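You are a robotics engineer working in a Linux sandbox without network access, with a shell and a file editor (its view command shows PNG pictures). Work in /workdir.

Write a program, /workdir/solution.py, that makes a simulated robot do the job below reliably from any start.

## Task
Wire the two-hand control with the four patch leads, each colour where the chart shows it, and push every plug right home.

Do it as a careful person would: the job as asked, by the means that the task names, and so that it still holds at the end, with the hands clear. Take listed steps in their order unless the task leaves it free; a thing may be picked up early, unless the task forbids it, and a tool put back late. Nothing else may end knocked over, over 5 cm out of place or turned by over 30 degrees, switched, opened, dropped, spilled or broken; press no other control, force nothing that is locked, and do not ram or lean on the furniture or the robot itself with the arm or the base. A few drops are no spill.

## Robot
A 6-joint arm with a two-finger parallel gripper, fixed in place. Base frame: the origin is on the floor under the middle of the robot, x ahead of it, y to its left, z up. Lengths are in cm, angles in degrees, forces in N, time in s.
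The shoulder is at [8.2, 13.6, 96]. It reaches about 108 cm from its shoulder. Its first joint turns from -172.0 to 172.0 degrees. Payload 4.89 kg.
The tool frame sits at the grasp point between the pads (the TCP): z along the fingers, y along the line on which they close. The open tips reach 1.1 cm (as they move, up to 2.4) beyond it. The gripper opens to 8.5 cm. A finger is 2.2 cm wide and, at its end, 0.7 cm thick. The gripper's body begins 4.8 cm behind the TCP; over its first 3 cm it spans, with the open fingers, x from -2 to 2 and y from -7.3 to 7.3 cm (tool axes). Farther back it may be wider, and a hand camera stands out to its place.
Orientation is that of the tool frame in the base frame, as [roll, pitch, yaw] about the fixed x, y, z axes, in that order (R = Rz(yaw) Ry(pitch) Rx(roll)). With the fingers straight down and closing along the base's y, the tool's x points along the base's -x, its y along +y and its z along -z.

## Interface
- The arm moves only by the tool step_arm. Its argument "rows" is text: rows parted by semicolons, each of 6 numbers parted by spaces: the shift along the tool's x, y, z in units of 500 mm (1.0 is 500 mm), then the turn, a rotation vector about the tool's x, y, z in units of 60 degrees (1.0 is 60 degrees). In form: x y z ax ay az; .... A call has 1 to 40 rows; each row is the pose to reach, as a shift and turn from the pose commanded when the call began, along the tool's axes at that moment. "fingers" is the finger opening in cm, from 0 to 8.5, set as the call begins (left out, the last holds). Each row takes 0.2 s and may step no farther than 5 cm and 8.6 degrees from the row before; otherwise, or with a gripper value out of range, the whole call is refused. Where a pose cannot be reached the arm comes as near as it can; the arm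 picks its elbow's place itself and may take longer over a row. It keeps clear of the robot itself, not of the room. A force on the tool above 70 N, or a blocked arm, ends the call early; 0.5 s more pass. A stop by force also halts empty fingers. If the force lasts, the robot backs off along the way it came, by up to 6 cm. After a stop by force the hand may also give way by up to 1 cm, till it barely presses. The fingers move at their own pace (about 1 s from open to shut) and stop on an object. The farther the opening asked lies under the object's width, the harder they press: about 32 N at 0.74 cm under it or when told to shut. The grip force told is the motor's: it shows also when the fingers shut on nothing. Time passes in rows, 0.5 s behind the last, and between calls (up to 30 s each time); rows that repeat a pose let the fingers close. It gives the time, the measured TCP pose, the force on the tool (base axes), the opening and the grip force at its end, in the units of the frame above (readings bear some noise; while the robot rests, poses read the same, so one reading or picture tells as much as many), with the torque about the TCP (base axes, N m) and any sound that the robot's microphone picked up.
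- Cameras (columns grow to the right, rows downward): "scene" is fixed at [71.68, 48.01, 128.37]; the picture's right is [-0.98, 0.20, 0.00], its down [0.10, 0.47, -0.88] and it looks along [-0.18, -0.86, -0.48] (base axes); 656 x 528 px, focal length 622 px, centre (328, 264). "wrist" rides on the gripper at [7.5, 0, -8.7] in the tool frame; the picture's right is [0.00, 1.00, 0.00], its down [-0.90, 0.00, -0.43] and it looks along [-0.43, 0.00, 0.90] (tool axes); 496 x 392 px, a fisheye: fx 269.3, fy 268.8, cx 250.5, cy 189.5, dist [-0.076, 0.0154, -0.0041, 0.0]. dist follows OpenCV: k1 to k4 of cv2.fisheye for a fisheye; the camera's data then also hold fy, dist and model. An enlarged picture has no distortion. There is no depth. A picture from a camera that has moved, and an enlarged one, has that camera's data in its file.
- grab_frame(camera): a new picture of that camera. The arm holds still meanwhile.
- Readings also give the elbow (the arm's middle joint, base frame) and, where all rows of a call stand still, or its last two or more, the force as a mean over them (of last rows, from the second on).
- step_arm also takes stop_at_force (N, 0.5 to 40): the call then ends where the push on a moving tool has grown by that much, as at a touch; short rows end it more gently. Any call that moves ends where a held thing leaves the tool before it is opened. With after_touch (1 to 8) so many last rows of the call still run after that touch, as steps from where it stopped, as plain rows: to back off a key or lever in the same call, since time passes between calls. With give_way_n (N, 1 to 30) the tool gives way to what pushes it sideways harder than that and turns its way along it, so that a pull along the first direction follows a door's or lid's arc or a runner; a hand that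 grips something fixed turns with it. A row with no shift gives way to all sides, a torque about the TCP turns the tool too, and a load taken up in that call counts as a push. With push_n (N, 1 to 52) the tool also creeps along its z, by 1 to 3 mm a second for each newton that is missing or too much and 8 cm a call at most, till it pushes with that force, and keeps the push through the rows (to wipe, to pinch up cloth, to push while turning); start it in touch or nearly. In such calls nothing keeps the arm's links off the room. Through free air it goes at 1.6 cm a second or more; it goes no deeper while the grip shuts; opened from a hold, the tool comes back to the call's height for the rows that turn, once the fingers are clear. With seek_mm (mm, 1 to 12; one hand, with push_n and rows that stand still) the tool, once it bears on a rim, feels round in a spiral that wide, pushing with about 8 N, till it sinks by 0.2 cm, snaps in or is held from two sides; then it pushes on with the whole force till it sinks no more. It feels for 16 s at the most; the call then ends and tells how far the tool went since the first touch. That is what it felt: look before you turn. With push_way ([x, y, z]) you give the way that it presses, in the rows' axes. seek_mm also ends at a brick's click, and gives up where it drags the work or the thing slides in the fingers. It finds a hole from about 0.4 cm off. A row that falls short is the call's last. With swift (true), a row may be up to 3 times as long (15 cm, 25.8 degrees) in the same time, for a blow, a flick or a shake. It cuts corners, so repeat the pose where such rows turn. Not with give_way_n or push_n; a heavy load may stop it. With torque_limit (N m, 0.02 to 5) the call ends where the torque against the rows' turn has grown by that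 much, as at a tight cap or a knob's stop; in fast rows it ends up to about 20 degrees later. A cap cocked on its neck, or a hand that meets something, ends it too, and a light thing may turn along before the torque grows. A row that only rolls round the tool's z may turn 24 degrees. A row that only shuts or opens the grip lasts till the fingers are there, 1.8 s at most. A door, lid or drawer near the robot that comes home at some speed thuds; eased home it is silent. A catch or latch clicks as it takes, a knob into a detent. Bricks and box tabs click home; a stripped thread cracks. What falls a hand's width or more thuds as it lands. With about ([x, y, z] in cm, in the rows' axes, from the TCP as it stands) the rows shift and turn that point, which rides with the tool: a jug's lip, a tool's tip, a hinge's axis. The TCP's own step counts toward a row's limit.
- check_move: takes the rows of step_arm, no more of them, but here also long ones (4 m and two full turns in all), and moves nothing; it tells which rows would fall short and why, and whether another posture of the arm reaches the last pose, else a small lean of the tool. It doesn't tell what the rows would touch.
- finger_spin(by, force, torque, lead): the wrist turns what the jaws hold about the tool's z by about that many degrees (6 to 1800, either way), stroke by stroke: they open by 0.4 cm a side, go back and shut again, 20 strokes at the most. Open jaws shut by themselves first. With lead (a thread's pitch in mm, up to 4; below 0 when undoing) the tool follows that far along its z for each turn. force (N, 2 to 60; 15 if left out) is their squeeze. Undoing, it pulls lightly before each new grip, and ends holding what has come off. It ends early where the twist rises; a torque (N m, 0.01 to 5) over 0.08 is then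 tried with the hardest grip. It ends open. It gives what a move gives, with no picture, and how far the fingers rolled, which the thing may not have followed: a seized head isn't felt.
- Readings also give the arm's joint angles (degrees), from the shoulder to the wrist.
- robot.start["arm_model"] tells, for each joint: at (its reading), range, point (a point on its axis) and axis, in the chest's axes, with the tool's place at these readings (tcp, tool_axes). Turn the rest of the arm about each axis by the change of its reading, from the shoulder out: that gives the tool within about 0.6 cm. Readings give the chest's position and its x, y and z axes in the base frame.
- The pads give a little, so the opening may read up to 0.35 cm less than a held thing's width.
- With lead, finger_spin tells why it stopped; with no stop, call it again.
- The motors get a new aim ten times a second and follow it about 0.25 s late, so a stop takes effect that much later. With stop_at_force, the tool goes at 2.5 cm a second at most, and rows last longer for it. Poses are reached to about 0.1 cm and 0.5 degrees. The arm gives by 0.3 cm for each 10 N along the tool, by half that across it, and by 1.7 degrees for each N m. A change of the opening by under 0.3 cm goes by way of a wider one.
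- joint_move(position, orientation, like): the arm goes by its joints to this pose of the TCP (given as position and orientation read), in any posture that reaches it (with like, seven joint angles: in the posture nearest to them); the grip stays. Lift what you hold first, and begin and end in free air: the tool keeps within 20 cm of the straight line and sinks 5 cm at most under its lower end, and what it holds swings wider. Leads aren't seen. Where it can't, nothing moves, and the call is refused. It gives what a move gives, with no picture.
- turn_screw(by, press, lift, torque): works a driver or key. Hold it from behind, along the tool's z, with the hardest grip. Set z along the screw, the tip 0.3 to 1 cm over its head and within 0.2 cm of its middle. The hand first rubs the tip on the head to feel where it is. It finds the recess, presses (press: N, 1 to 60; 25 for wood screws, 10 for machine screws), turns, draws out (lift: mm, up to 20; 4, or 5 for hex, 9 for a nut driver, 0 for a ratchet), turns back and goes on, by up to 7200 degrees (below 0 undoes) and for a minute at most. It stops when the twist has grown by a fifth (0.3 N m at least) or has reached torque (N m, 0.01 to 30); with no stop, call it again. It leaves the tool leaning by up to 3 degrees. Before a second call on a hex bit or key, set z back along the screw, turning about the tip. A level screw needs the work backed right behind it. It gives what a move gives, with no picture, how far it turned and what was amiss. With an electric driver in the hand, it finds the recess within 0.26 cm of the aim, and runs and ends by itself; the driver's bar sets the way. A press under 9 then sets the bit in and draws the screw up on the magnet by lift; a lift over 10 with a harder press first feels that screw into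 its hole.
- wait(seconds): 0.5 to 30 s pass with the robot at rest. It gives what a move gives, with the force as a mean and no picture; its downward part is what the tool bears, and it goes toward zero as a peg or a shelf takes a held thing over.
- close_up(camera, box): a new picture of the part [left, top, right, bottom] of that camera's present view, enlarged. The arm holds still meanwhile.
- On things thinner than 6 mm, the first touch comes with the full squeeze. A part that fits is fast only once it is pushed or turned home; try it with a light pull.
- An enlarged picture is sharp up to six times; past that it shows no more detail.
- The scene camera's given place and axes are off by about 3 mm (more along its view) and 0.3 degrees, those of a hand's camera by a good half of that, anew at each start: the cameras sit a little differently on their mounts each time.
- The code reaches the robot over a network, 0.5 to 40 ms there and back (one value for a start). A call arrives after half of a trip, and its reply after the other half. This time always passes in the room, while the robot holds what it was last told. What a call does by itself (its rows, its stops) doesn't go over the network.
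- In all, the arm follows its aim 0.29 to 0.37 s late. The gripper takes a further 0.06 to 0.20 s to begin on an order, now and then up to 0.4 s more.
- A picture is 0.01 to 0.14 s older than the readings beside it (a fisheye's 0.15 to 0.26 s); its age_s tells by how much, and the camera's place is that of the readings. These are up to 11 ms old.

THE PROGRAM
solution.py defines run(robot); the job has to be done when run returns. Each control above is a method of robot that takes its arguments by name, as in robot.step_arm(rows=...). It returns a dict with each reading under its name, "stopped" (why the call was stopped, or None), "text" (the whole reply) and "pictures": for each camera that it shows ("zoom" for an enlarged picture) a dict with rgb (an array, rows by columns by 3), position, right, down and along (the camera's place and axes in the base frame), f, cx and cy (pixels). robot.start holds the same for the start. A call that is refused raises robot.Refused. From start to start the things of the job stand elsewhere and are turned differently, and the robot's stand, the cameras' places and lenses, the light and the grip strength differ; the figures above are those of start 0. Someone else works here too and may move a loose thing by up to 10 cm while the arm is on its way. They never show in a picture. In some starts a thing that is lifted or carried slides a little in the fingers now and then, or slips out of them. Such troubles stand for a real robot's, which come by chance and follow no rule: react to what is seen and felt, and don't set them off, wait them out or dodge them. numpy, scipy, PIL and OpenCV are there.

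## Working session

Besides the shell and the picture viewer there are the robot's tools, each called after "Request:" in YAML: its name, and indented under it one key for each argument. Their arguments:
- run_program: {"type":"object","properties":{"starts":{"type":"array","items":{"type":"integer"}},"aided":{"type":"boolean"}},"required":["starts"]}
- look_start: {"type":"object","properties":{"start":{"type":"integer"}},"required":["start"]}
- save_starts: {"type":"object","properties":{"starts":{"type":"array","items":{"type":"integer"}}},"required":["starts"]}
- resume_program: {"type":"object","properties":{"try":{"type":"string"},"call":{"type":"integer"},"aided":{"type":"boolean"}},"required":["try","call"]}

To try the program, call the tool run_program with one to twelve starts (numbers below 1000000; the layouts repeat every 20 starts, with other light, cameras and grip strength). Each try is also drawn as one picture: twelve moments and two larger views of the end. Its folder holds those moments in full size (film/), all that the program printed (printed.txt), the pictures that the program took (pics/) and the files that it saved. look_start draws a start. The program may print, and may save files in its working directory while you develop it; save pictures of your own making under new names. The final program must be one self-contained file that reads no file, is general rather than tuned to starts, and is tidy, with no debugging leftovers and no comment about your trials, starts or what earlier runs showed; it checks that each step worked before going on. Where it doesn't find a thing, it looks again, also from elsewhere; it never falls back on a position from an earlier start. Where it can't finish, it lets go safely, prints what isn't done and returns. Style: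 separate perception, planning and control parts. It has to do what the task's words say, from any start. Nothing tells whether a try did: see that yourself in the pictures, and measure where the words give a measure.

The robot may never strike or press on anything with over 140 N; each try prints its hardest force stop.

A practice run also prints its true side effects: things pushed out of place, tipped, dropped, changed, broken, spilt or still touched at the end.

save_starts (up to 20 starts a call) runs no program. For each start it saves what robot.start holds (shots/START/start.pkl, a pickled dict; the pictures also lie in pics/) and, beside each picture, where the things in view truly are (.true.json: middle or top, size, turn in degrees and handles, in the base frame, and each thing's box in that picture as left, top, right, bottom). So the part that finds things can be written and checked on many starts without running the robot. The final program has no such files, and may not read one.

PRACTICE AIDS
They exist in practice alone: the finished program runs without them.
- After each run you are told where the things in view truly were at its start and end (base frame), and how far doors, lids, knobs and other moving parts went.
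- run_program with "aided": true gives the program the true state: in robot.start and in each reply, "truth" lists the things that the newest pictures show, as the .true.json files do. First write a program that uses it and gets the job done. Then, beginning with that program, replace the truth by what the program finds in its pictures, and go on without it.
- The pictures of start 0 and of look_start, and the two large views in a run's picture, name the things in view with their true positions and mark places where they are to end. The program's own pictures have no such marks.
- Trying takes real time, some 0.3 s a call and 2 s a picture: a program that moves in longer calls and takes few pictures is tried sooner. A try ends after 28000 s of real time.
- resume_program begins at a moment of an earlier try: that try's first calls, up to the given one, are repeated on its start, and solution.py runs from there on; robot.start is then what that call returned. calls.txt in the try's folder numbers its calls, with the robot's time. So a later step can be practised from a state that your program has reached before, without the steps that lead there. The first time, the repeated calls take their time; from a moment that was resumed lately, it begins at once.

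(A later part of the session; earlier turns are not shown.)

```bash
cd /workdir && grep -v "seat \|socket " runs/007_start14/log.txt | cut -c1-200 | sed -n 1,110p
```

```text
[10 15s] calib 39 [0.36, 0.49, 0.55] mount [-0.25, 0.11, 0.04] [0.06, 0.05, -0.05] 0.009 frame [57.68, -36.48, 73.91] -44.77
[12 18s] chart [23.0, -1.4, 14.5]
The chart shows, from left to right: red, yellow, red, blue, black, blue, yellow, black
[14 21s] survey [-8.0, 24.0] [('red', [-9.0, 28.0], 5), ('red', [-9.0, 22.0], 5), ('blue', [7.0, 47.0], -85)]
[16 25s] survey [-8.0, -24.0] [('black', [-10.0, -17.0], 5), ('black', [-11.0, -11.0], 0)]
[18 28s] survey [8.0, -33.0] []
[20 33s] survey [8.0, 33.0] [('yellow', [10.0, 33.0], -35), ('yellow', [13.0, 38.0], -35)]
[22 38s] survey [-10.0, -17.0] [('black', [-10.0, -17.0], 5), ('black', [-11.0, -11.0], 5)]
[27 43s] loose black c[-9.56, -10.85, 0.57] h5 s-1.2 ERR[0.09, -0.02, -0.12] dh0 ds-1.2 0.99
[27 43s] grasp (1.3, 2.6, True, [-0.0, 0.0, 2.05], [-0.01, -0.11, -0.99])
[33 52s] held (False,) black c[-9.5, -10.92, 0.45] h5 s-5.8 ERR[0.16, -0.09, -0.33] dh0 ds-5.8 0.81 moved [-0.05, -0.03, 0.34] w 1.25
[35 56s] held (False,) black c[-5.27, -2.48, 4.31] h0 s2.2 ERR[0.18, -0.04, -0.28] dh-1 ds-3.8 0.74 moved [-0.0, -0.03, -0.14] w 1.25
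[41 68s] press True [2.51, -2.43, 3.86]
[47 76s] survey [-9.0, -8.0] [('black', [-10.0, -16.0], -40)]
[51 81s] loose black c[-8.71, -17.27, 0.6] h-42 s-1.1 ERR[0.12, -0.07, -0.18] dh0 ds-1.1 0.84
[51 81s] grasp (1.3, 2.6, True, [-0.0, 0.0, 2.05], [-0.08, -0.06, -0.99])
[59 92s] held (False,) black c[-8.72, -17.39, 0.46] h-42 s-6.8 ERR[0.11, -0.05, -0.23] dh-0 ds-6.8 0.73 moved [-0.06, 0.06, 0.42] w 1.23
[61 96s] held (False,) black c[-5.31, -16.15, 4.21] h-0 s2.0 ERR[0.13, -0.06, -0.18] dh-2 ds-4.0 0.73 moved [0.04, -0.09, -0.14] w 1.23
[67 108s] press True [1.75, -15.98, 3.95]
[73 118s] survey [-9.0, 28.0] [('red', [-9.0, 22.0], 5), ('red', [-9.0, 28.0], 5)]
[78 123s] loose red c[-7.47, 21.92, 0.66] h6 s-0.2 ERR[0.08, -0.04, -0.02] dh0 ds-0.2 0.98
[78 123s] grasp (1.2, 2.6, True, [0.0, 0.0, 2.01], [0.01, -0.1, -0.99])
[85 133s] held (False,) red c[-7.49, 21.98, 0.57] h6 s-3.1 ERR[0.12, -0.06, -0.21] dh0 ds-3.1 0.82 moved [0.02, -0.03, 0.22] w 1.28
[87 137s] held (False,) red c[-5.33, 6.64, 4.25] h-0 s-1.1 ERR[0.16, -0.04, -0.13] dh0 ds-4.1 0.84 moved [-0.0, -0.0, 0.08] w 1.28
[91 143s] press False [0.05, 6.93, 4.12]
[92 143s] held (True,) red c[-2.67, 6.97, 4.17] h0 s0.5 ERR[0.06, -0.06, -0.12] dh0 ds-3.5 0.82 moved [0.02, 0.04, -0.07] w 1.28
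[97 154s] press True [1.81, 6.81, 4.02]
[103 162s] survey [-8.0, 16.0] [('red', [-9.0, 26.0], 55)]
[108 168s] loose red c[-8.16, 27.15, 0.68] h54 s-0.2 ERR[0.07, -0.05, -0.11] dh0 ds-0.2 1.0
[108 168s] grasp (1.1, 2.6, True, [0.0, -0.0, 2.0], [0.08, -0.06, -0.99])
[115 177s] held (False,) red c[-8.03, 27.04, 0.6] h54 s-3.9 ERR[0.13, -0.09, -0.09] dh0 ds-3.9 0.82 moved [0.02, -0.1, 0.27] w 1.28
[117 182s] held (False,) red c[-5.28, 16.0, 4.21] h1 s-0.4 ERR[0.1, -0.09, -0.18] dh1 ds-4.4 0.85 moved [-0.01, 0.08, 0.06] w 1.28
[120 187s] press False [0.07, 16.0, 4.14]
[121 187s] held (True,) red c[-2.67, 15.98, 4.21] h1 s-0.5 ERR[0.1, -0.02, -0.08] dh1 ds-4.5 0.9 moved [0.04, 0.01, -0.05] w 1.28
[126 194s] press False [0.04, 16.03, 4.26]
[127 194s] held (True,) red c[-2.67, 15.96, 4.31] h0 s-0.4 ERR[0.02, -0.11, -0.08] dh1 ds-4.4 0.84 moved [0.01, -0.04, -0.03] w 1.28
[132 198s] !! stopped in row 3: it sank and bears again, or is held from two sides; the commanded pose is now the measured one snap
[134 208s] press True [1.79, 15.98, 3.94]
[140 216s] survey [7.0, 47.0] [('blue', [8.0, 46.0], 175), ('blue', [7.0, 47.0], -85), ('blue', [8.0, 54.0], -175), ('blue', [12.0, 54.0], -5)]
[144 224s] loose None 0.23
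[149 237s] loose None 0.33
[151 243s] survey [8.0, 33.0] []
[153 246s] survey [20.0, 40.0] [('blue', [7.0, 47.0], -85), ('blue', [12.0, 45.0], 5)]
[157 251s] loose None 0.33
[161 260s] loose None 0.35
[163 267s] survey [-16.0, 40.0] []
[165 270s] survey [-8.0, 24.0] [('blue', [7.0, 47.0], -85)]
[167 272s] survey [7.0, 47.0, 1.0] [('blue', [13.0, 47.0], -95), ('blue', [12.0, 46.0], 5), ('blue', [13.0, 53.0], 95), ('blue', [7.0, 53.0], 85), ('blue', [7.0, 47.0], -85)]
[171 278s] loose None 0.32
Lead blue: no loose plug was found where the hand can take it.
[173 282s] survey [7.0, 47.0] [('blue', [13.0, 53.0], 95), ('blue', [7.0, 47.0], -85), ('blue', [13.0, 47.0], -95)]
[178 290s] loose None 0.35
[180 295s] survey [8.0, 33.0] [('blue', [13.0, 47.0], -95)]
[182 298s] survey [13.0, 47.0, 1.0] [('blue', [13.0, 47.0], -95), ('blue', [7.0, 47.0], -85), ('blue', [13.0, 53.0], 95)]
[186 304s] loose None 0.35
[189 310s] survey [20.0, 40.0] [('blue', [12.0, 45.0], 5), ('blue', [13.0, 47.0], -95), ('blue', [13.0, 53.0], 95)]
[193 316s] loose None 0.32
Lead blue: no loose plug was found where the hand can take it.
[195 322s] survey [7.0, 47.0] [('blue', [13.0, 53.0], 95), ('blue', [13.0, 47.0], -95), ('blue', [7.0, 47.0], -85), ('blue', [8.0, 54.0], -175), ('blue', [8.0, 45.0], 175)]
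[197 324s] survey [8.0, 33.0] [('blue', [7.0, 53.0], 85), ('blue', [7.0, 47.0], -85), ('blue', [8.0, 45.0], 175)]
[199 327s] survey [7.0, 53.0, 1.0] [('blue', [13.0, 53.0], 95), ('blue', [13.0, 47.0], -95), ('blue', [8.0, 46.0], 175), ('blue', [7.0, 47.0], -85)]
[201 329s] survey [20.0, 40.0] [('blue', [13.0, 53.0], 95), ('blue', [7.0, 47.0], -85), ('blue', [7.0, 53.0], 85)]
[205 336s] loose None 0.36
Lead blue: no loose plug was found where the hand can take it.
[208 342s] survey [7.0, 47.0] [('blue', [13.0, 53.0], 95), ('blue', [7.0, 47.0], -85), ('blue', [12.0, 54.0], -5), ('blue', [7.0, 53.0], 85)]
[212 349s] loose None 0.36
[215 357s] survey [8.0, 33.0] [('blue', [7.0, 47.0], -85)]
[217 360s] survey [7.0, 47.0, 1.0] [('blue', [8.0, 46.0], 175), ('blue', [12.0, 54.0], -5), ('blue', [13.0, 53.0], 95)]
[222 369s] loose None 0.35
[224 378s] survey [20.0, 40.0] [('blue', [12.0, 45.0], 5)]
[226 381s] survey [12.0, 45.0, 1.0] [('blue', [13.0, 47.0], -95), ('blue', [12.0, 54.0], -5)]
Lead blue: no loose plug was found where the hand can take it.
[228 383s] survey [7.0, 47.0] [('blue', [13.0, 53.0], 95), ('blue', [7.0, 47.0], -85), ('blue', [12.0, 46.0], 5), ('blue', [12.0, 54.0], -5), ('blue', [13.0, 47.0], -95)]
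[232 389s] loose None 0.37
[235 396s] survey [8.0, 33.0] []
[237 399s] survey [20.0, 40.0] [('blue', [13.0, 53.0], 95)]
[239 401s] survey [13.0, 53.0, 1.0] [('blue', [7.0, 47.0], -85), ('blue', [13.0, 47.0], -95), ('blue', [13.0, 53.0], 95)]
[244 408s] loose None 0.35
[247 415s] survey [-16.0, 40.0] []
[249 417s] survey [-8.0, 24.0] [('blue', [7.0, 47.0], -85)]
[251 420s] survey [7.0, 47.0, 1.0] [('blue', [12.0, 54.0], -5), ('blue', [12.0, 46.0], 5)]
Lead blue: no loose plug was found where the hand can take it.
[253 422s] survey [7.0, 47.0] [('blue', [13.0, 53.0], 95), ('blue', [7.0, 53.0], 85), ('blue', [7.0, 47.0], -85), ('blue', [13.0, 47.0], -95), ('blue', [8.0, 54.0], -175)]
[257 428s] loose None 0.31
[259 432s] survey [8.0, 33.0] []
[261 435s] survey [20.0, 40.0] [('blue', [13.0, 53.0], 95)]
[263 437s] survey [13.0, 53.0, 1.0] [('blue', [13.0, 53.0], 95), ('blue', [13.0, 47.0], -95), ('blue', [8.0, 46.0], 175), ('blue', [7.0, 47.0], -85)]
[265 440s] survey [-16.0, 40.0] []
[267 443s] survey [-8.0, 24.0] [('blue', [7.0, 47.0], -85)]
[269 446s] survey [7.0, 47.0, 1.0] []
[274 453s] loose None 0.21
Lead blue: no loose plug was found where the hand can take it.
[277 459s] survey [7.0, 47.0] [('blue', [13.0, 47.0], -95), ('blue', [12.0, 54.0], -5), ('blue', [7.0, 47.0], -85), ('blue', [12.0, 46.0], 5), ('blue', [13.0, 53.0], 95)]
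[279 462s] survey [8.0, 33.0] [('blue', [7.0, 47.0], -85)]
[281 464s] survey [7.0, 47.0, 1.0] [('blue', [13.0, 53.0], 95)]
[283 467s] survey [20.0, 40.0] [('blue', [13.0, 53.0], 95), ('blue', [7.0, 47.0], -85)]
[287 473s] loose None 0.36
Lead blue: no loose plug was found where the hand can take it.
[290 479s] survey [10.0, 33.0] [('yellow', [10.0, 33.0], -35), ('yellow', [13.0, 38.0], -35)]
[294 484s] loose yellow c[10.53, 32.55, 0.61] h-35 s-0.1 ERR[0.0, -0.02, -0.07] dh1 ds-0.1 1.0
[294 484s] grasp (0.0, 2.6, True, [-0.0, -0.0, 1.82], [-0.0, 0.0, -1.0])
[302 495s] held (False,) yellow c[10.55, 32.55, 0.57] h-35 s-2.0 ERR[0.02, -0.02, -0.12] dh0 ds-2.0 0.81 moved [-0.01, 0.01, 0.13] w 1.3
[304 502s] held (False,) yellow c[-5.19, 11.55, 4.06] h0 s0.7 ERR[0.13, -0.09, -0.22] dh2 ds-2.3 0.82 moved [-0.08, -0.04, -0.05] w 1.27
[308 508s] press False [0.12, 11.52, 4.23]
[309 508s] held (True,) yellow c[-2.64, 11.51, 4.34] h-0 s-0.4 ERR[0.07, -0.04, -0.15] dh1 ds-2.4 0.81 moved [0.06, -0.0, -0.08] w 1.27
[315 519s] press True [1.83, 11.59, 4.04]
[321 526s] survey [3.0, 25.0] [('yellow', [-8.0, 25.0], 40), ('yellow', [-7.0, 10.0], 0), ('yellow', [19.0, 9.0], 80), ('yellow', [-11.0, 10.0], -175)]
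[325 531s] loose yellow c[-7.54, 26.03, 0.66] h38 s0.1 ERR[0.07, -0.11, -0.13] dh-0 ds0.1 0.98
[325 531s] grasp (1.2, 2.6, True, [0.0, -0.0, 2.02], [0.06, -0.08, -0.99])
[331 540s] held (False,) yellow c[-7.56, 26.06, 0.59] h38 s-2.4 ERR[0.11, -0.01, -0.19] dh-0 ds-2.4 0.84 moved [0.01, -0.1, 0.18] w 1.28
```

View /workdir/runs/007_start14/film.png

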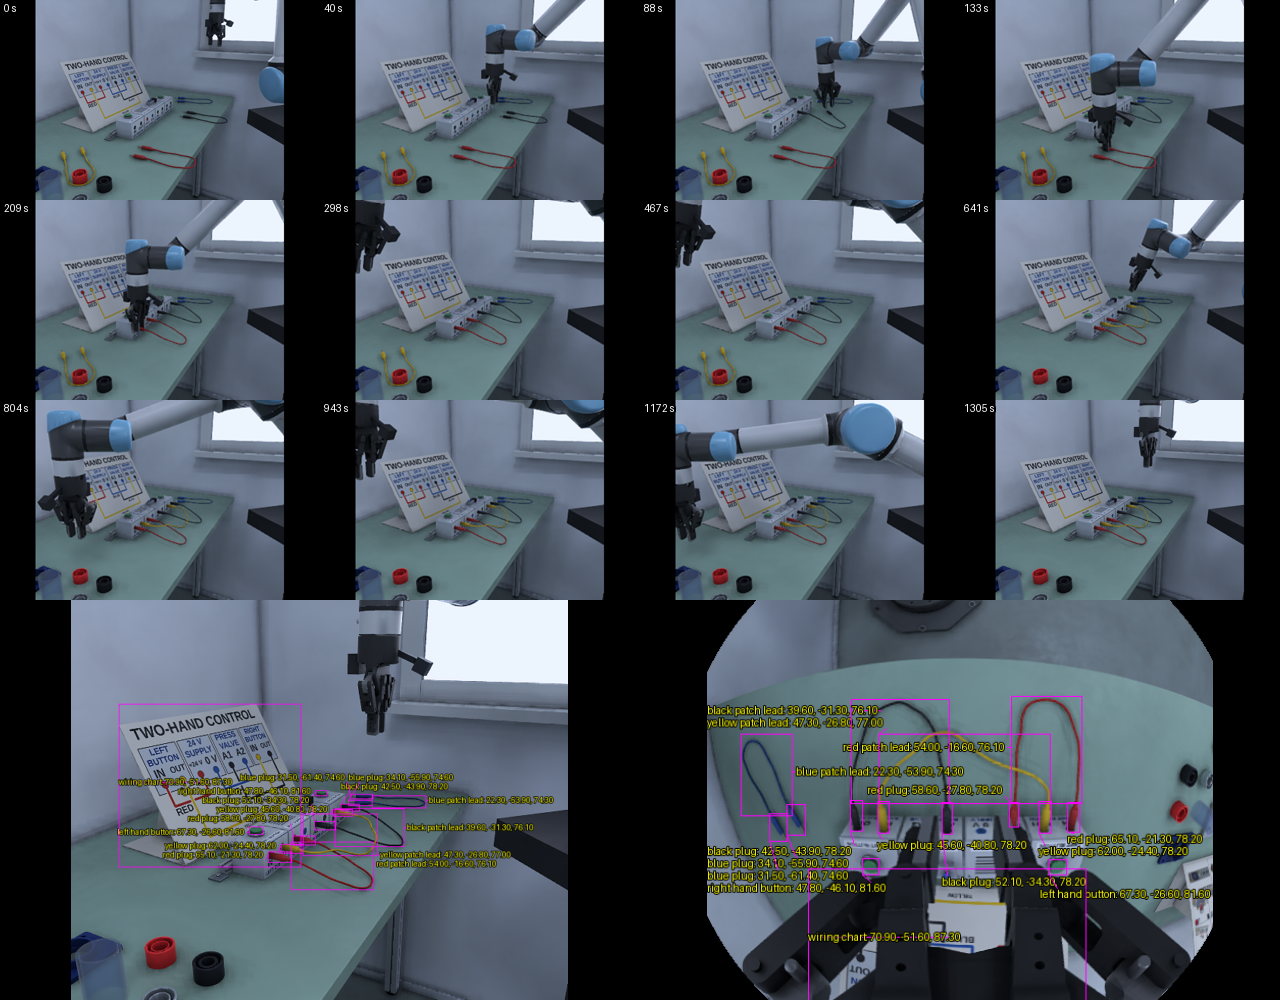

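```bash
cd /workdir && grep -v "seat \|socket " runs/007_start8/log.txt | cut -c1-170 | sed -n '1,8p;34,130p'
```

```text
[10 15s] calib 38 [1.0, -0.36, -0.85] mount [0.24, -0.0, -0.06] [0.13, 0.02, 0.03] 0.695 frame [54.14, -47.09, 73.91] -44.99
[23 33s] calib 38 [0.05, 0.25, 0.28] mount [0.14, -0.01, -0.09] [0.11, 0.1, -0.01] 0.017 frame [54.08, -47.13, 73.92] -44.95
[25 36s] chart [22.9, 10.9, 14.5]
The chart shows, from left to right: red, yellow, red, blue, black, blue, yellow, black
[27 40s] survey [-8.0, 24.0] [('red', [-10.0, 13.0], 0), ('red', [-10.0, 7.0], 0), ('yellow', [3.0, 34.0], 10), ('yellow', [2.0, 28.0], 10), ('blue', [8.0, 45.0], 175)]
[29 44s] survey [-8.0, -24.0] [('black', [-7.0, -10.0], -25), ('black', [-10.0, -16.0], -25)]
[31 46s] survey [-7.0, -10.0] [('black', [-7.0, -10.0], -20), ('black', [-9.0, -16.0], -20), ('black', [13.0, 13.0], -95)]
[35 51s] loose black c[-6.22, -10.74, 0.61] h-23 s-1.6 ERR[0.04, -0.17, -0.07] dh0 ds-1.6 0.73
[133 202s] held (False,) red c[-5.44, 16.07, 3.94] h-3 s-5.9 ERR[-0.33, -0.09, 0.06] dh-0 ds-3.9 0.66 moved [0.36, -0.14, 0.36] w 1.17
[140 214s] press False [1.01, 15.9, 4.23]
[141 214s] held (True,) red c[-2.5, 16.08, 3.66] h-2 s-19.2 ERR[-1.21, -0.08, -0.52] dh0 ds-22.2 0.58 moved [1.54, 0.11, 0.84] w 1.17
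[143 216s] !! stopped in row 3: the held thing left the tool; the commanded pose is now the measured one None
[147 226s] press False [2.11, 15.98, 4.26]
Lead red: the plug is not in the fingers.
[152 232s] survey [-6.0, 10.0] [('red', [-3.0, 17.0], 0)]
[156 237s] loose red c[-1.73, 15.96, 4.12] h1 s2.6 ERR[0.06, -0.12, -0.06] dh-0 ds-0.4 1.0
[156 237s] grasp (0.0, 2.6, True, [0.0, 0.0, 1.82], [0.05, 0.0, -1.0])
[161 245s] held (False,) red c[-1.7, 15.93, 4.03] h1 s-1.0 ERR[0.02, -0.08, -0.15] dh0 ds-4.0 0.89 moved [-0.02, -0.07, 0.26] w 1.28
[163 248s] held (False,) red c[-4.53, 15.88, 4.16] h0 s-0.8 ERR[0.86, -0.14, 1.28] dh10 ds39.2 0.32 moved [-0.78, -0.02, 0.02] w 1.23
[167 257s] press False [2.34, 15.91, 4.18]
[168 257s] held (True,) None 0.16 moved None w 1.23
Lead red: the plug does not lie properly in the fingers.
[174 264s] survey [-4.0, 16.0] [('red', [-5.0, 15.0], 25)]
[178 269s] loose red c[-3.56, 15.41, 0.66] h25 s-0.6 ERR[0.07, -0.11, -0.12] dh0 ds-0.6 1.0
[178 269s] grasp (1.2, 2.6, True, [0.0, -0.0, 2.01], [0.04, -0.1, -0.99])
[185 279s] held (False,) red c[-3.49, 15.41, 0.57] h25 s-4.3 ERR[0.06, -0.04, -0.11] dh-1 ds-3.3 0.82 moved [-0.05, -0.09, 0.27] w 1.25
[187 283s] held (False,) red c[-5.24, 15.93, 4.33] h0 s-0.8 ERR[0.16, -0.09, -0.15] dh2 ds-3.8 0.87 moved [-0.02, 0.01, 0.03] w 1.25
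[191 289s] press False [0.08, 16.03, 4.12]
[192 289s] held (True,) red c[-2.68, 15.98, 4.17] h-0 s-1.2 ERR[0.03, -0.18, -0.11] dh3 ds-4.2 0.89 moved [0.05, -0.07, -0.0] w 1.25
[197 296s] press False [0.03, 16.01, 4.14]
[198 296s] held (True,) red c[-2.67, 16.04, 4.2] h0 s-0.6 ERR[0.03, -0.12, -0.08] dh3 ds-4.6 0.89 moved [0.0, 0.03, -0.04] w 1.25
[203 300s] !! stopped in row 3: it sank and bears again, or is held from two sides; the commanded pose is now the measured one snap
[205 309s] press True [1.77, 15.98, 3.95]
[211 317s] survey [8.0, 45.0] [('blue', [13.0, 53.0], 90), ('blue', [13.0, 47.0], -95), ('blue', [12.0, 46.0], 5)]
[213 320s] survey [8.0, 33.0] [('blue', [7.0, 53.0], 85)]
[215 323s] survey [7.0, 53.0, 1.0] [('blue', [8.0, 54.0], -175), ('blue', [8.0, 46.0], 175)]
[220 332s] loose None 0.33
[225 340s] loose None 0.32
[228 349s] survey [20.0, 40.0] [('blue', [7.0, 53.0], 85), ('blue', [13.0, 53.0], 95)]
[230 352s] survey [7.0, 53.0, 1.0] [('blue', [13.0, 53.0], 90), ('blue', [8.0, 46.0], 175), ('blue', [12.0, 54.0], -5)]
[235 361s] loose None 0.32
Lead blue: no loose plug was found where the hand can take it.
[238 371s] survey [8.0, 45.0] []
[240 373s] survey [8.0, 33.0] [('blue', [12.0, 54.0], -5)]
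[242 376s] survey [12.0, 54.0, 1.0] [('blue', [8.0, 46.0], 175), ('blue', [7.0, 47.0], -85), ('blue', [12.0, 46.0], 5)]
[246 384s] loose None 0.37
[251 398s] loose None 0.3
[253 404s] survey [20.0, 40.0] [('blue', [13.0, 53.0], 95), ('blue', [7.0, 53.0], 85)]
[257 410s] loose None 0.25
[259 416s] survey [-16.0, 40.0] []
[261 419s] survey [-8.0, 24.0] [('blue', [8.0, 45.0], 175), ('blue', [7.0, 47.0], -85)]
[263 422s] survey [8.0, 45.0, 1.0] [('blue', [13.0, 47.0], -95), ('blue', [7.0, 47.0], -85), ('blue', [12.0, 46.0], 5), ('blue', [8.0, 54.0], -175)]
[267 428s] loose None 0.28
Lead blue: no loose plug was found where the hand can take it.
[270 436s] survey [8.0, 45.0] [('blue', [7.0, 47.0], -85)]
[272 438s] survey [7.0, 47.0, 1.0] [('blue', [13.0, 53.0], 95), ('blue', [8.0, 54.0], -175), ('blue', [13.0, 47.0], -95)]
[276 446s] loose None 0.35
[279 456s] survey [8.0, 33.0] []
[281 458s] survey [20.0, 40.0] [('blue', [13.0, 53.0], 95)]
[283 460s] survey [13.0, 53.0, 1.0] [('blue', [8.0, 46.0], 175), ('blue', [12.0, 46.0], 5)]
[288 470s] loose None 0.31
[293 481s] loose None 0.32
[295 486s] survey [-16.0, 40.0] []
[297 489s] survey [-8.0, 24.0] [('blue', [8.0, 45.0], 175), ('blue', [7.0, 47.0], -85)]
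[299 492s] survey [8.0, 45.0, 1.0] [('blue', [12.0, 46.0], 5), ('blue', [13.0, 53.0], 90), ('blue', [7.0, 47.0], -85)]
[303 497s] loose None 0.28
Lead blue: no loose plug was found where the hand can take it.
[305 502s] survey [8.0, 45.0] [('blue', [7.0, 47.0], -85), ('blue', [8.0, 46.0], 175), ('blue', [13.0, 47.0], -95), ('blue', [12.0, 54.0], -5), ('blue', [13.0, 53.0], 90)
[309 511s] loose None 0.31
[315 524s] loose None 0.31
[318 532s] survey [8.0, 33.0] [('blue', [13.0, 53.0], 95)]
[320 534s] survey [13.0, 53.0, 1.0] [('blue', [13.0, 53.0], 90)]
[322 537s] survey [20.0, 40.0] [('blue', [13.0, 53.0], 90), ('blue', [7.0, 53.0], 85)]
[326 543s] loose None 0.28
Lead blue: no loose plug was found where the hand can take it.
[328 549s] survey [8.0, 45.0] [('blue', [13.0, 53.0], 90), ('blue', [13.0, 47.0], -95)]
[330 551s] survey [8.0, 33.0] []
[332 554s] survey [20.0, 40.0] [('blue', [13.0, 53.0], 95)]
[334 556s] survey [13.0, 53.0, 1.0] [('blue', [13.0, 53.0], 90), ('blue', [12.0, 54.0], -5)]
[336 559s] survey [-16.0, 40.0] []
[338 562s] survey [-8.0, 24.0] [('blue', [8.0, 45.0], 175)]
[340 565s] survey [8.0, 45.0, 1.0] [('blue', [13.0, 53.0], 95), ('blue', [12.0, 54.0], -5)]
Lead blue: no loose plug was found where the hand can take it.
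[342 567s] survey [8.0, 45.0] [('blue', [13.0, 47.0], -95), ('blue', [8.0, 46.0], 175)]
[346 576s] loose None 0.3
[349 585s] survey [8.0, 33.0] [('blue', [8.0, 54.0], -175)]
[351 588s] survey [8.0, 54.0, 1.0] [('blue', [13.0, 47.0], -95)]
[353 590s] survey [20.0, 40.0] [('blue', [13.0, 53.0], 95)]
[355 592s] survey [13.0, 53.0, 1.0] [('blue', [12.0, 54.0], -5)]
Lead blue: no loose plug was found where the hand can take it.
[357 595s] survey [8.0, 45.0] [('blue', [13.0, 53.0], 90)]
[359 597s] survey [13.0, 53.0, 1.0] [('blue', [12.0, 54.0], -5)]
[361 600s] survey [8.0, 33.0] []
[363 602s] survey [20.0, 40.0] [('blue', [8.0, 45.0], 175)]
[365 605s] survey [8.0, 45.0, 1.0] [('blue', [12.0, 54.0], -5)]
[367 608s] survey [-16.0, 40.0] []
[369 610s] survey [-8.0, 24.0] [('blue', [7.0, 47.0], -85)]
[371 613s] survey [7.0, 47.0, 1.0] [('blue', [8.0, 46.0], 175)]
[375 622s] loose None 0.34
Lead blue: no loose plug was found where the hand can take it.
[378 630s] survey [3.0, 34.0] [('yellow', [3.0, 35.0], 10), ('yellow', [4.0, 29.0], 10), ('yellow', [17.0, 21.0], 165)]
[383 636s] loose yellow c[4.92, 28.83, 0.67] h11 s-0.1 ERR[0.05, -0.12, -0.01] dh-0 ds-0.1 1.0
[383 636s] grasp (1.2, 2.6, True, [-0.0, -0.0, 2.01], [0.02, -0.1, -0.99])
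[388 643s] held (False,) yellow c[4.94, 28.76, 0.63] h11 s-2.2 ERR[0.07, -0.05, -0.15] dh-0 ds-2.2 0.92 moved [-0.01, -0.09, 0.15] w 1.29
[390 650s] held (False,) yellow c[-5.3, 11.62, 4.26] h0 s-0.7 ERR[0.03, -0.09, -0.12] dh-1 ds-2.7 0.87 moved [0.0, 0.02, 0.05] w 1.29
```

View /workdir/runs/007_start8/film.png

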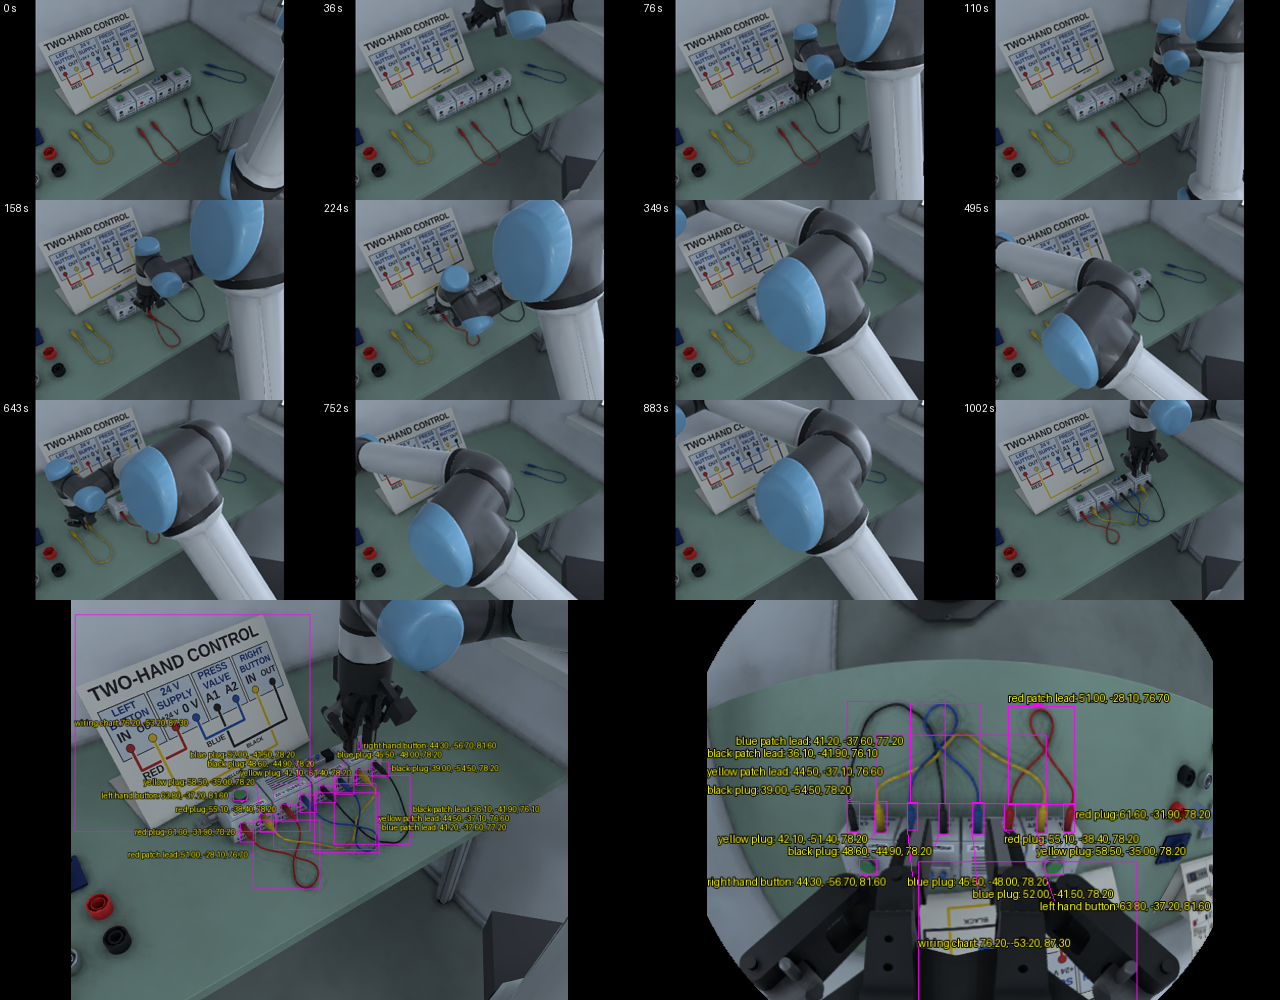

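```bash
cd /workdir && grep -v "seat \|socket " runs/007_start8/log.txt | cut -c1-170 | sed -n '22,34p'; echo; grep -v "seat \|socket " runs/007_start7/log.txt | cut -c1-170 | sed -n '4,200p' | grep -v "held (False,).*moved \[-\?0.[01]"
```

```text
[95 146s] held (False,) red c[-9.09, 13.07, 0.58] h1 s-3.3 ERR[0.06, -0.05, -0.1] dh-0 ds-3.3 0.85 moved [-0.01, -0.06, 0.22] w 1.26
[97 150s] held (False,) red c[-5.31, 6.8, 4.18] h0 s-0.2 ERR[0.16, -0.09, -0.2] dh-1 ds-3.2 0.82 moved [-0.03, -0.03, 0.03] w 1.26
[101 156s] press False [0.05, 6.78, 4.22]
[102 156s] held (True,) red c[-2.69, 6.75, 4.23] h0 s-0.7 ERR[0.02, -0.07, -0.15] dh-1 ds-3.7 0.87 moved [0.05, -0.02, 0.02] w 1.26
[107 162s] press False [0.02, 6.77, 4.16]
[108 162s] held (True,) red c[-2.67, 6.79, 4.22] h-0 s-0.4 ERR[0.11, -0.11, -0.16] dh-1 ds-3.4 0.85 moved [-0.01, 0.02, -0.04] w 1.26
[112 166s] !! stopped in row 3: it sank and bears again, or is held from two sides; the commanded pose is now the measured one snap
[114 174s] press True [1.82, 6.8, 3.9]
[120 181s] survey [-9.0, 11.0] [('red', [-5.0, 5.0], 25)]
[124 186s] loose red c[-3.14, 5.86, 0.76] h21 s-0.8 ERR[0.07, -0.04, -0.02] dh-0 ds-0.8 0.9
[124 186s] grasp (4.2, 1.9, True, [-0.47, -0.0, 2.52], [0.24, 0.29, -0.93])
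[131 197s] held (False,) red c[-3.13, 5.79, 0.67] h21 s-4.4 ERR[-0.06, -0.11, -0.11] dh2 ds-4.4 0.77 moved [0.1, -0.2, 0.22] w 1.3
[133 202s] held (False,) red c[-5.44, 16.07, 3.94] h-3 s-5.9 ERR[-0.33, -0.09, 0.06] dh-0 ds-3.9 0.66 moved [0.36, -0.14, 0.36] w 1.17

[14 20s] survey [-8.0, 24.0] [('red', [-6.0, 21.0], -15), ('red', [-5.0, 27.0], -15), ('yellow', [2.0, 30.0], 15), ('blue', [7.0, 47.0], -85)]
[16 25s] survey [-8.0, -24.0] [('black', [-11.0, -21.0], -5), ('black', [-11.0, -27.0], -10)]
[18 29s] survey [-6.0, 21.0] [('red', [-4.0, 27.0], -15), ('red', [-6.0, 21.0], -15)]
[22 33s] loose red c[-4.77, 20.55, 0.67] h-14 s-0.3 ERR[0.11, -0.0, 0.05] dh-0 ds-0.3 1.0
[22 33s] grasp (1.1, 2.6, True, [0.0, -0.0, 2.01], [-0.03, -0.1, -0.99])
[34 52s] press False [0.01, 6.88, 4.16]
[35 52s] held (True,) red c[-2.7, 6.87, 4.18] h-0 s0.6 ERR[0.11, -0.04, -0.14] dh-0 ds-4.4 0.92 moved [0.01, -0.02, -0.04] w 1.26
[42 65s] press True [1.76, 6.79, 3.97]
[48 72s] survey [-6.0, 15.0] [('red', [-7.0, 18.0], 25)]
[53 77s] loose red c[-5.78, 18.6, 0.64] h24 s-0.3 ERR[0.15, -0.04, -0.08] dh-0 ds-0.3 0.94
[53 77s] grasp (1.2, 2.6, True, [0.0, 0.0, 2.03], [0.04, -0.1, -0.99])
[67 98s] press False [0.07, 16.08, 4.12]
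[68 98s] held (True,) red c[-2.7, 16.12, 4.14] h0 s-1.1 ERR[0.12, 0.02, -0.17] dh0 ds-4.1 0.89 moved [0.07, 0.05, 0.02] w 1.27
[73 105s] press False [-0.01, 16.04, 4.13]
[74 105s] held (True,) red c[-2.68, 15.99, 4.19] h-0 s-0.4 ERR[0.07, -0.04, -0.13] dh-0 ds-4.4 0.92 moved [-0.03, -0.05, -0.04] w 1.27
[79 109s] !! stopped in row 3: it sank and bears again, or is held from two sides; the commanded pose is now the measured one snap
[81 119s] press True [1.8, 15.98, 3.85]
[87 128s] survey [-11.0, -21.0] [('black', [-10.0, -21.0], -5), ('black', [-11.0, -27.0], -10)]
[91 132s] loose black c[-9.5, -21.18, 0.48] h-6 s-1.6 ERR[0.13, -0.01, -0.14] dh0 ds-1.6 0.75
[91 132s] grasp (1.4, 2.6, True, [0.0, 0.0, 2.06], [-0.04, -0.1, -0.99])
[103 155s] press False [0.19, -2.4, 4.13]
[104 155s] held (True,) black c[-2.64, -2.33, 4.31] h1 s3.1 ERR[0.09, 0.02, -0.11] dh1 ds1.1 0.71 moved [0.13, 0.14, -0.33] w 1.29
[110 167s] press True [1.81, -2.27, 4.12]
[116 174s] survey [-9.0, -14.0] [('black', [-12.0, -22.0], -65)]
[121 181s] loose black c[-11.86, -22.49, 0.6] h-63 s-1.4 ERR[0.03, -0.04, -0.12] dh0 ds-1.4 0.81
[121 181s] grasp (1.3, 2.6, True, [0.0, -0.0, 2.05], [-0.1, -0.03, -0.99])
[132 200s] press False [0.12, -16.03, 4.26]
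[133 200s] held (True,) black c[-2.64, -16.05, 4.36] h-1 s0.4 ERR[0.13, -0.05, -0.16] dh-1 ds-3.6 0.79 moved [0.06, -0.06, -0.12] w 1.22
[138 210s] press True [1.83, -16.06, 4.01]
[142 215s] survey [7.0, 47.0] []
[144 220s] survey [8.0, 33.0] []
[144 220s] survey [20.0, 40.0] []
[146 222s] survey [-16.0, 40.0] []
[148 225s] survey [-8.0, 24.0] []
[150 228s] survey [-20.0, 12.0] []
[152 231s] survey [8.0, 0.0] [('blue', [25.0, -15.0], 90)]
[154 234s] survey [25.0, -15.0, 1.0] [('blue', [29.0, -21.0], -15), ('blue', [30.0, -5.0], 15), ('blue', [26.0, -6.0], -165), ('blue', [25.0, -20.0], 165), ('blue', [24.0
[156 238s] survey [-9.0, 0.0] []
[158 240s] survey [-20.0, -12.0] [('blue', [-1.0, -34.0], -25)]
[160 244s] survey [-1.0, -34.0, 1.0] [('blue', [-1.0, -34.0], -25), ('blue', [-4.0, -39.0], -25)]
[162 246s] survey [-8.0, -24.0] [('blue', [-4.0, -39.0], -25), ('blue', [-1.0, -34.0], -25)]
Lead blue: no loose plug was found where the hand can take it.
[162 246s] survey [7.0, 47.0] []
[164 251s] survey [8.0, 33.0] []
[164 251s] survey [20.0, 40.0] []
[166 254s] survey [-16.0, 40.0] []
[168 256s] survey [-8.0, 24.0] [('blue', [7.0, 47.0], -85)]
[168 256s] survey [7.0, 47.0, 1.0] []
[170 259s] survey [-20.0, 12.0] []
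[172 263s] survey [8.0, 0.0] [('blue', [26.0, -15.0], 85)]
[174 265s] survey [26.0, -15.0, 1.0] [('blue', [29.0, -21.0], -15), ('blue', [30.0, -6.0], 5), ('blue', [26.0, -6.0], -165), ('blue', [25.0, -20.0], 165), ('blue', [24.0,
[176 269s] survey [-9.0, 0.0] []
[178 272s] survey [-20.0, -12.0] [('blue', [-1.0, -34.0], -25)]
[180 275s] survey [-1.0, -34.0, 1.0] [('blue', [-4.0, -39.0], -25), ('blue', [-1.0, -34.0], -25)]
Lead blue: no loose plug was found where the hand can take it.
[180 275s] survey [7.0, 47.0] []
[182 280s] survey [8.0, 33.0] []
[182 280s] survey [20.0, 40.0] []
[184 283s] survey [-16.0, 40.0] []
[186 286s] survey [-8.0, 24.0] [('blue', [7.0, 47.0], -85)]
[186 286s] survey [7.0, 47.0, 1.0] []
[188 288s] survey [-20.0, 12.0] []
[190 292s] survey [8.0, 0.0] [('blue', [25.0, -15.0], 90)]
[192 295s] survey [25.0, -15.0, 1.0] [('blue', [29.0, -21.0], -15), ('blue', [30.0, -6.0], 5), ('blue', [26.0, -6.0], -165), ('blue', [25.0, -20.0], 165), ('blue', [24.0,
[194 298s] survey [-9.0, 0.0] []
[196 301s] survey [-20.0, -12.0] [('blue', [-1.0, -34.0], -30)]
[198 304s] survey [-1.0, -34.0, 1.0] [('blue', [-2.0, -34.0], -25), ('blue', [-4.0, -39.0], -25)]
[202 308s] loose blue c[-0.42, -34.48, 0.63] h-27 s-0.2 ERR[0.07, -0.09, 0.01] dh0 ds-0.2 1.0
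[202 308s] grasp (2.7, 2.6, True, [-0.49, 0.0, 2.3], [0.11, -0.17, -0.98])
[215 334s] press True [1.82, -6.79, 4.12]
[221 342s] survey [-4.0, -23.0] [('blue', [-13.0, -24.0], -60)]
[226 349s] loose blue c[-12.8, -24.58, 0.65] h-61 s-0.0 ERR[0.07, -0.01, -0.07] dh0 ds-0.0 1.0
[226 349s] grasp (1.2, 2.6, True, [-0.0, -0.0, 2.02], [-0.09, -0.05, -0.99])
[234 358s] !! stopped in row 9: the held thing left the tool; the commanded pose is now the measured one thud
Lead blue: the plug slipped out of the fingers.
[237 365s] survey [-11.0, -13.0] [('blue', [-11.0, -22.0], -55)]
[242 371s] loose blue c[-9.86, -23.04, 0.71] h-53 s-0.1 ERR[0.05, -0.03, -0.0] dh0 ds-0.1 1.0
[242 371s] grasp (1.4, 2.6, True, [0.0, -0.0, 2.16], [-0.0, 0.0, -1.0])
[256 397s] press True [1.72, 2.36, 4.07]
[262 406s] survey [2.0, 30.0] [('yellow', [4.0, 31.0], 20), ('yellow', [6.0, 26.0], 20)]
[267 411s] loose yellow c[7.44, 25.95, 0.73] h21 s0.0 ERR[0.09, -0.07, 0.11] dh-0 ds0.0 1.0
[267 411s] grasp (1.4, 2.6, True, [0.0, 0.0, 2.16], [0.0, 0.0, -1.0])
[282 439s] press True [1.73, 11.62, 4.01]
[288 446s] survey [1.0, 20.0] [('yellow', [-3.0, 26.0], 40)]
[292 452s] loose yellow c[-1.92, 26.83, 0.68] h40 s-0.2 ERR[0.07, -0.02, -0.04] dh0 ds-0.2 1.0
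[292 452s] grasp (1.1, 2.6, True, [-0.0, 0.0, 2.0], [0.07, -0.08, -0.99])
[305 478s] press True [1.84, -11.62, 4.01]
All eight plugs are right home.
```

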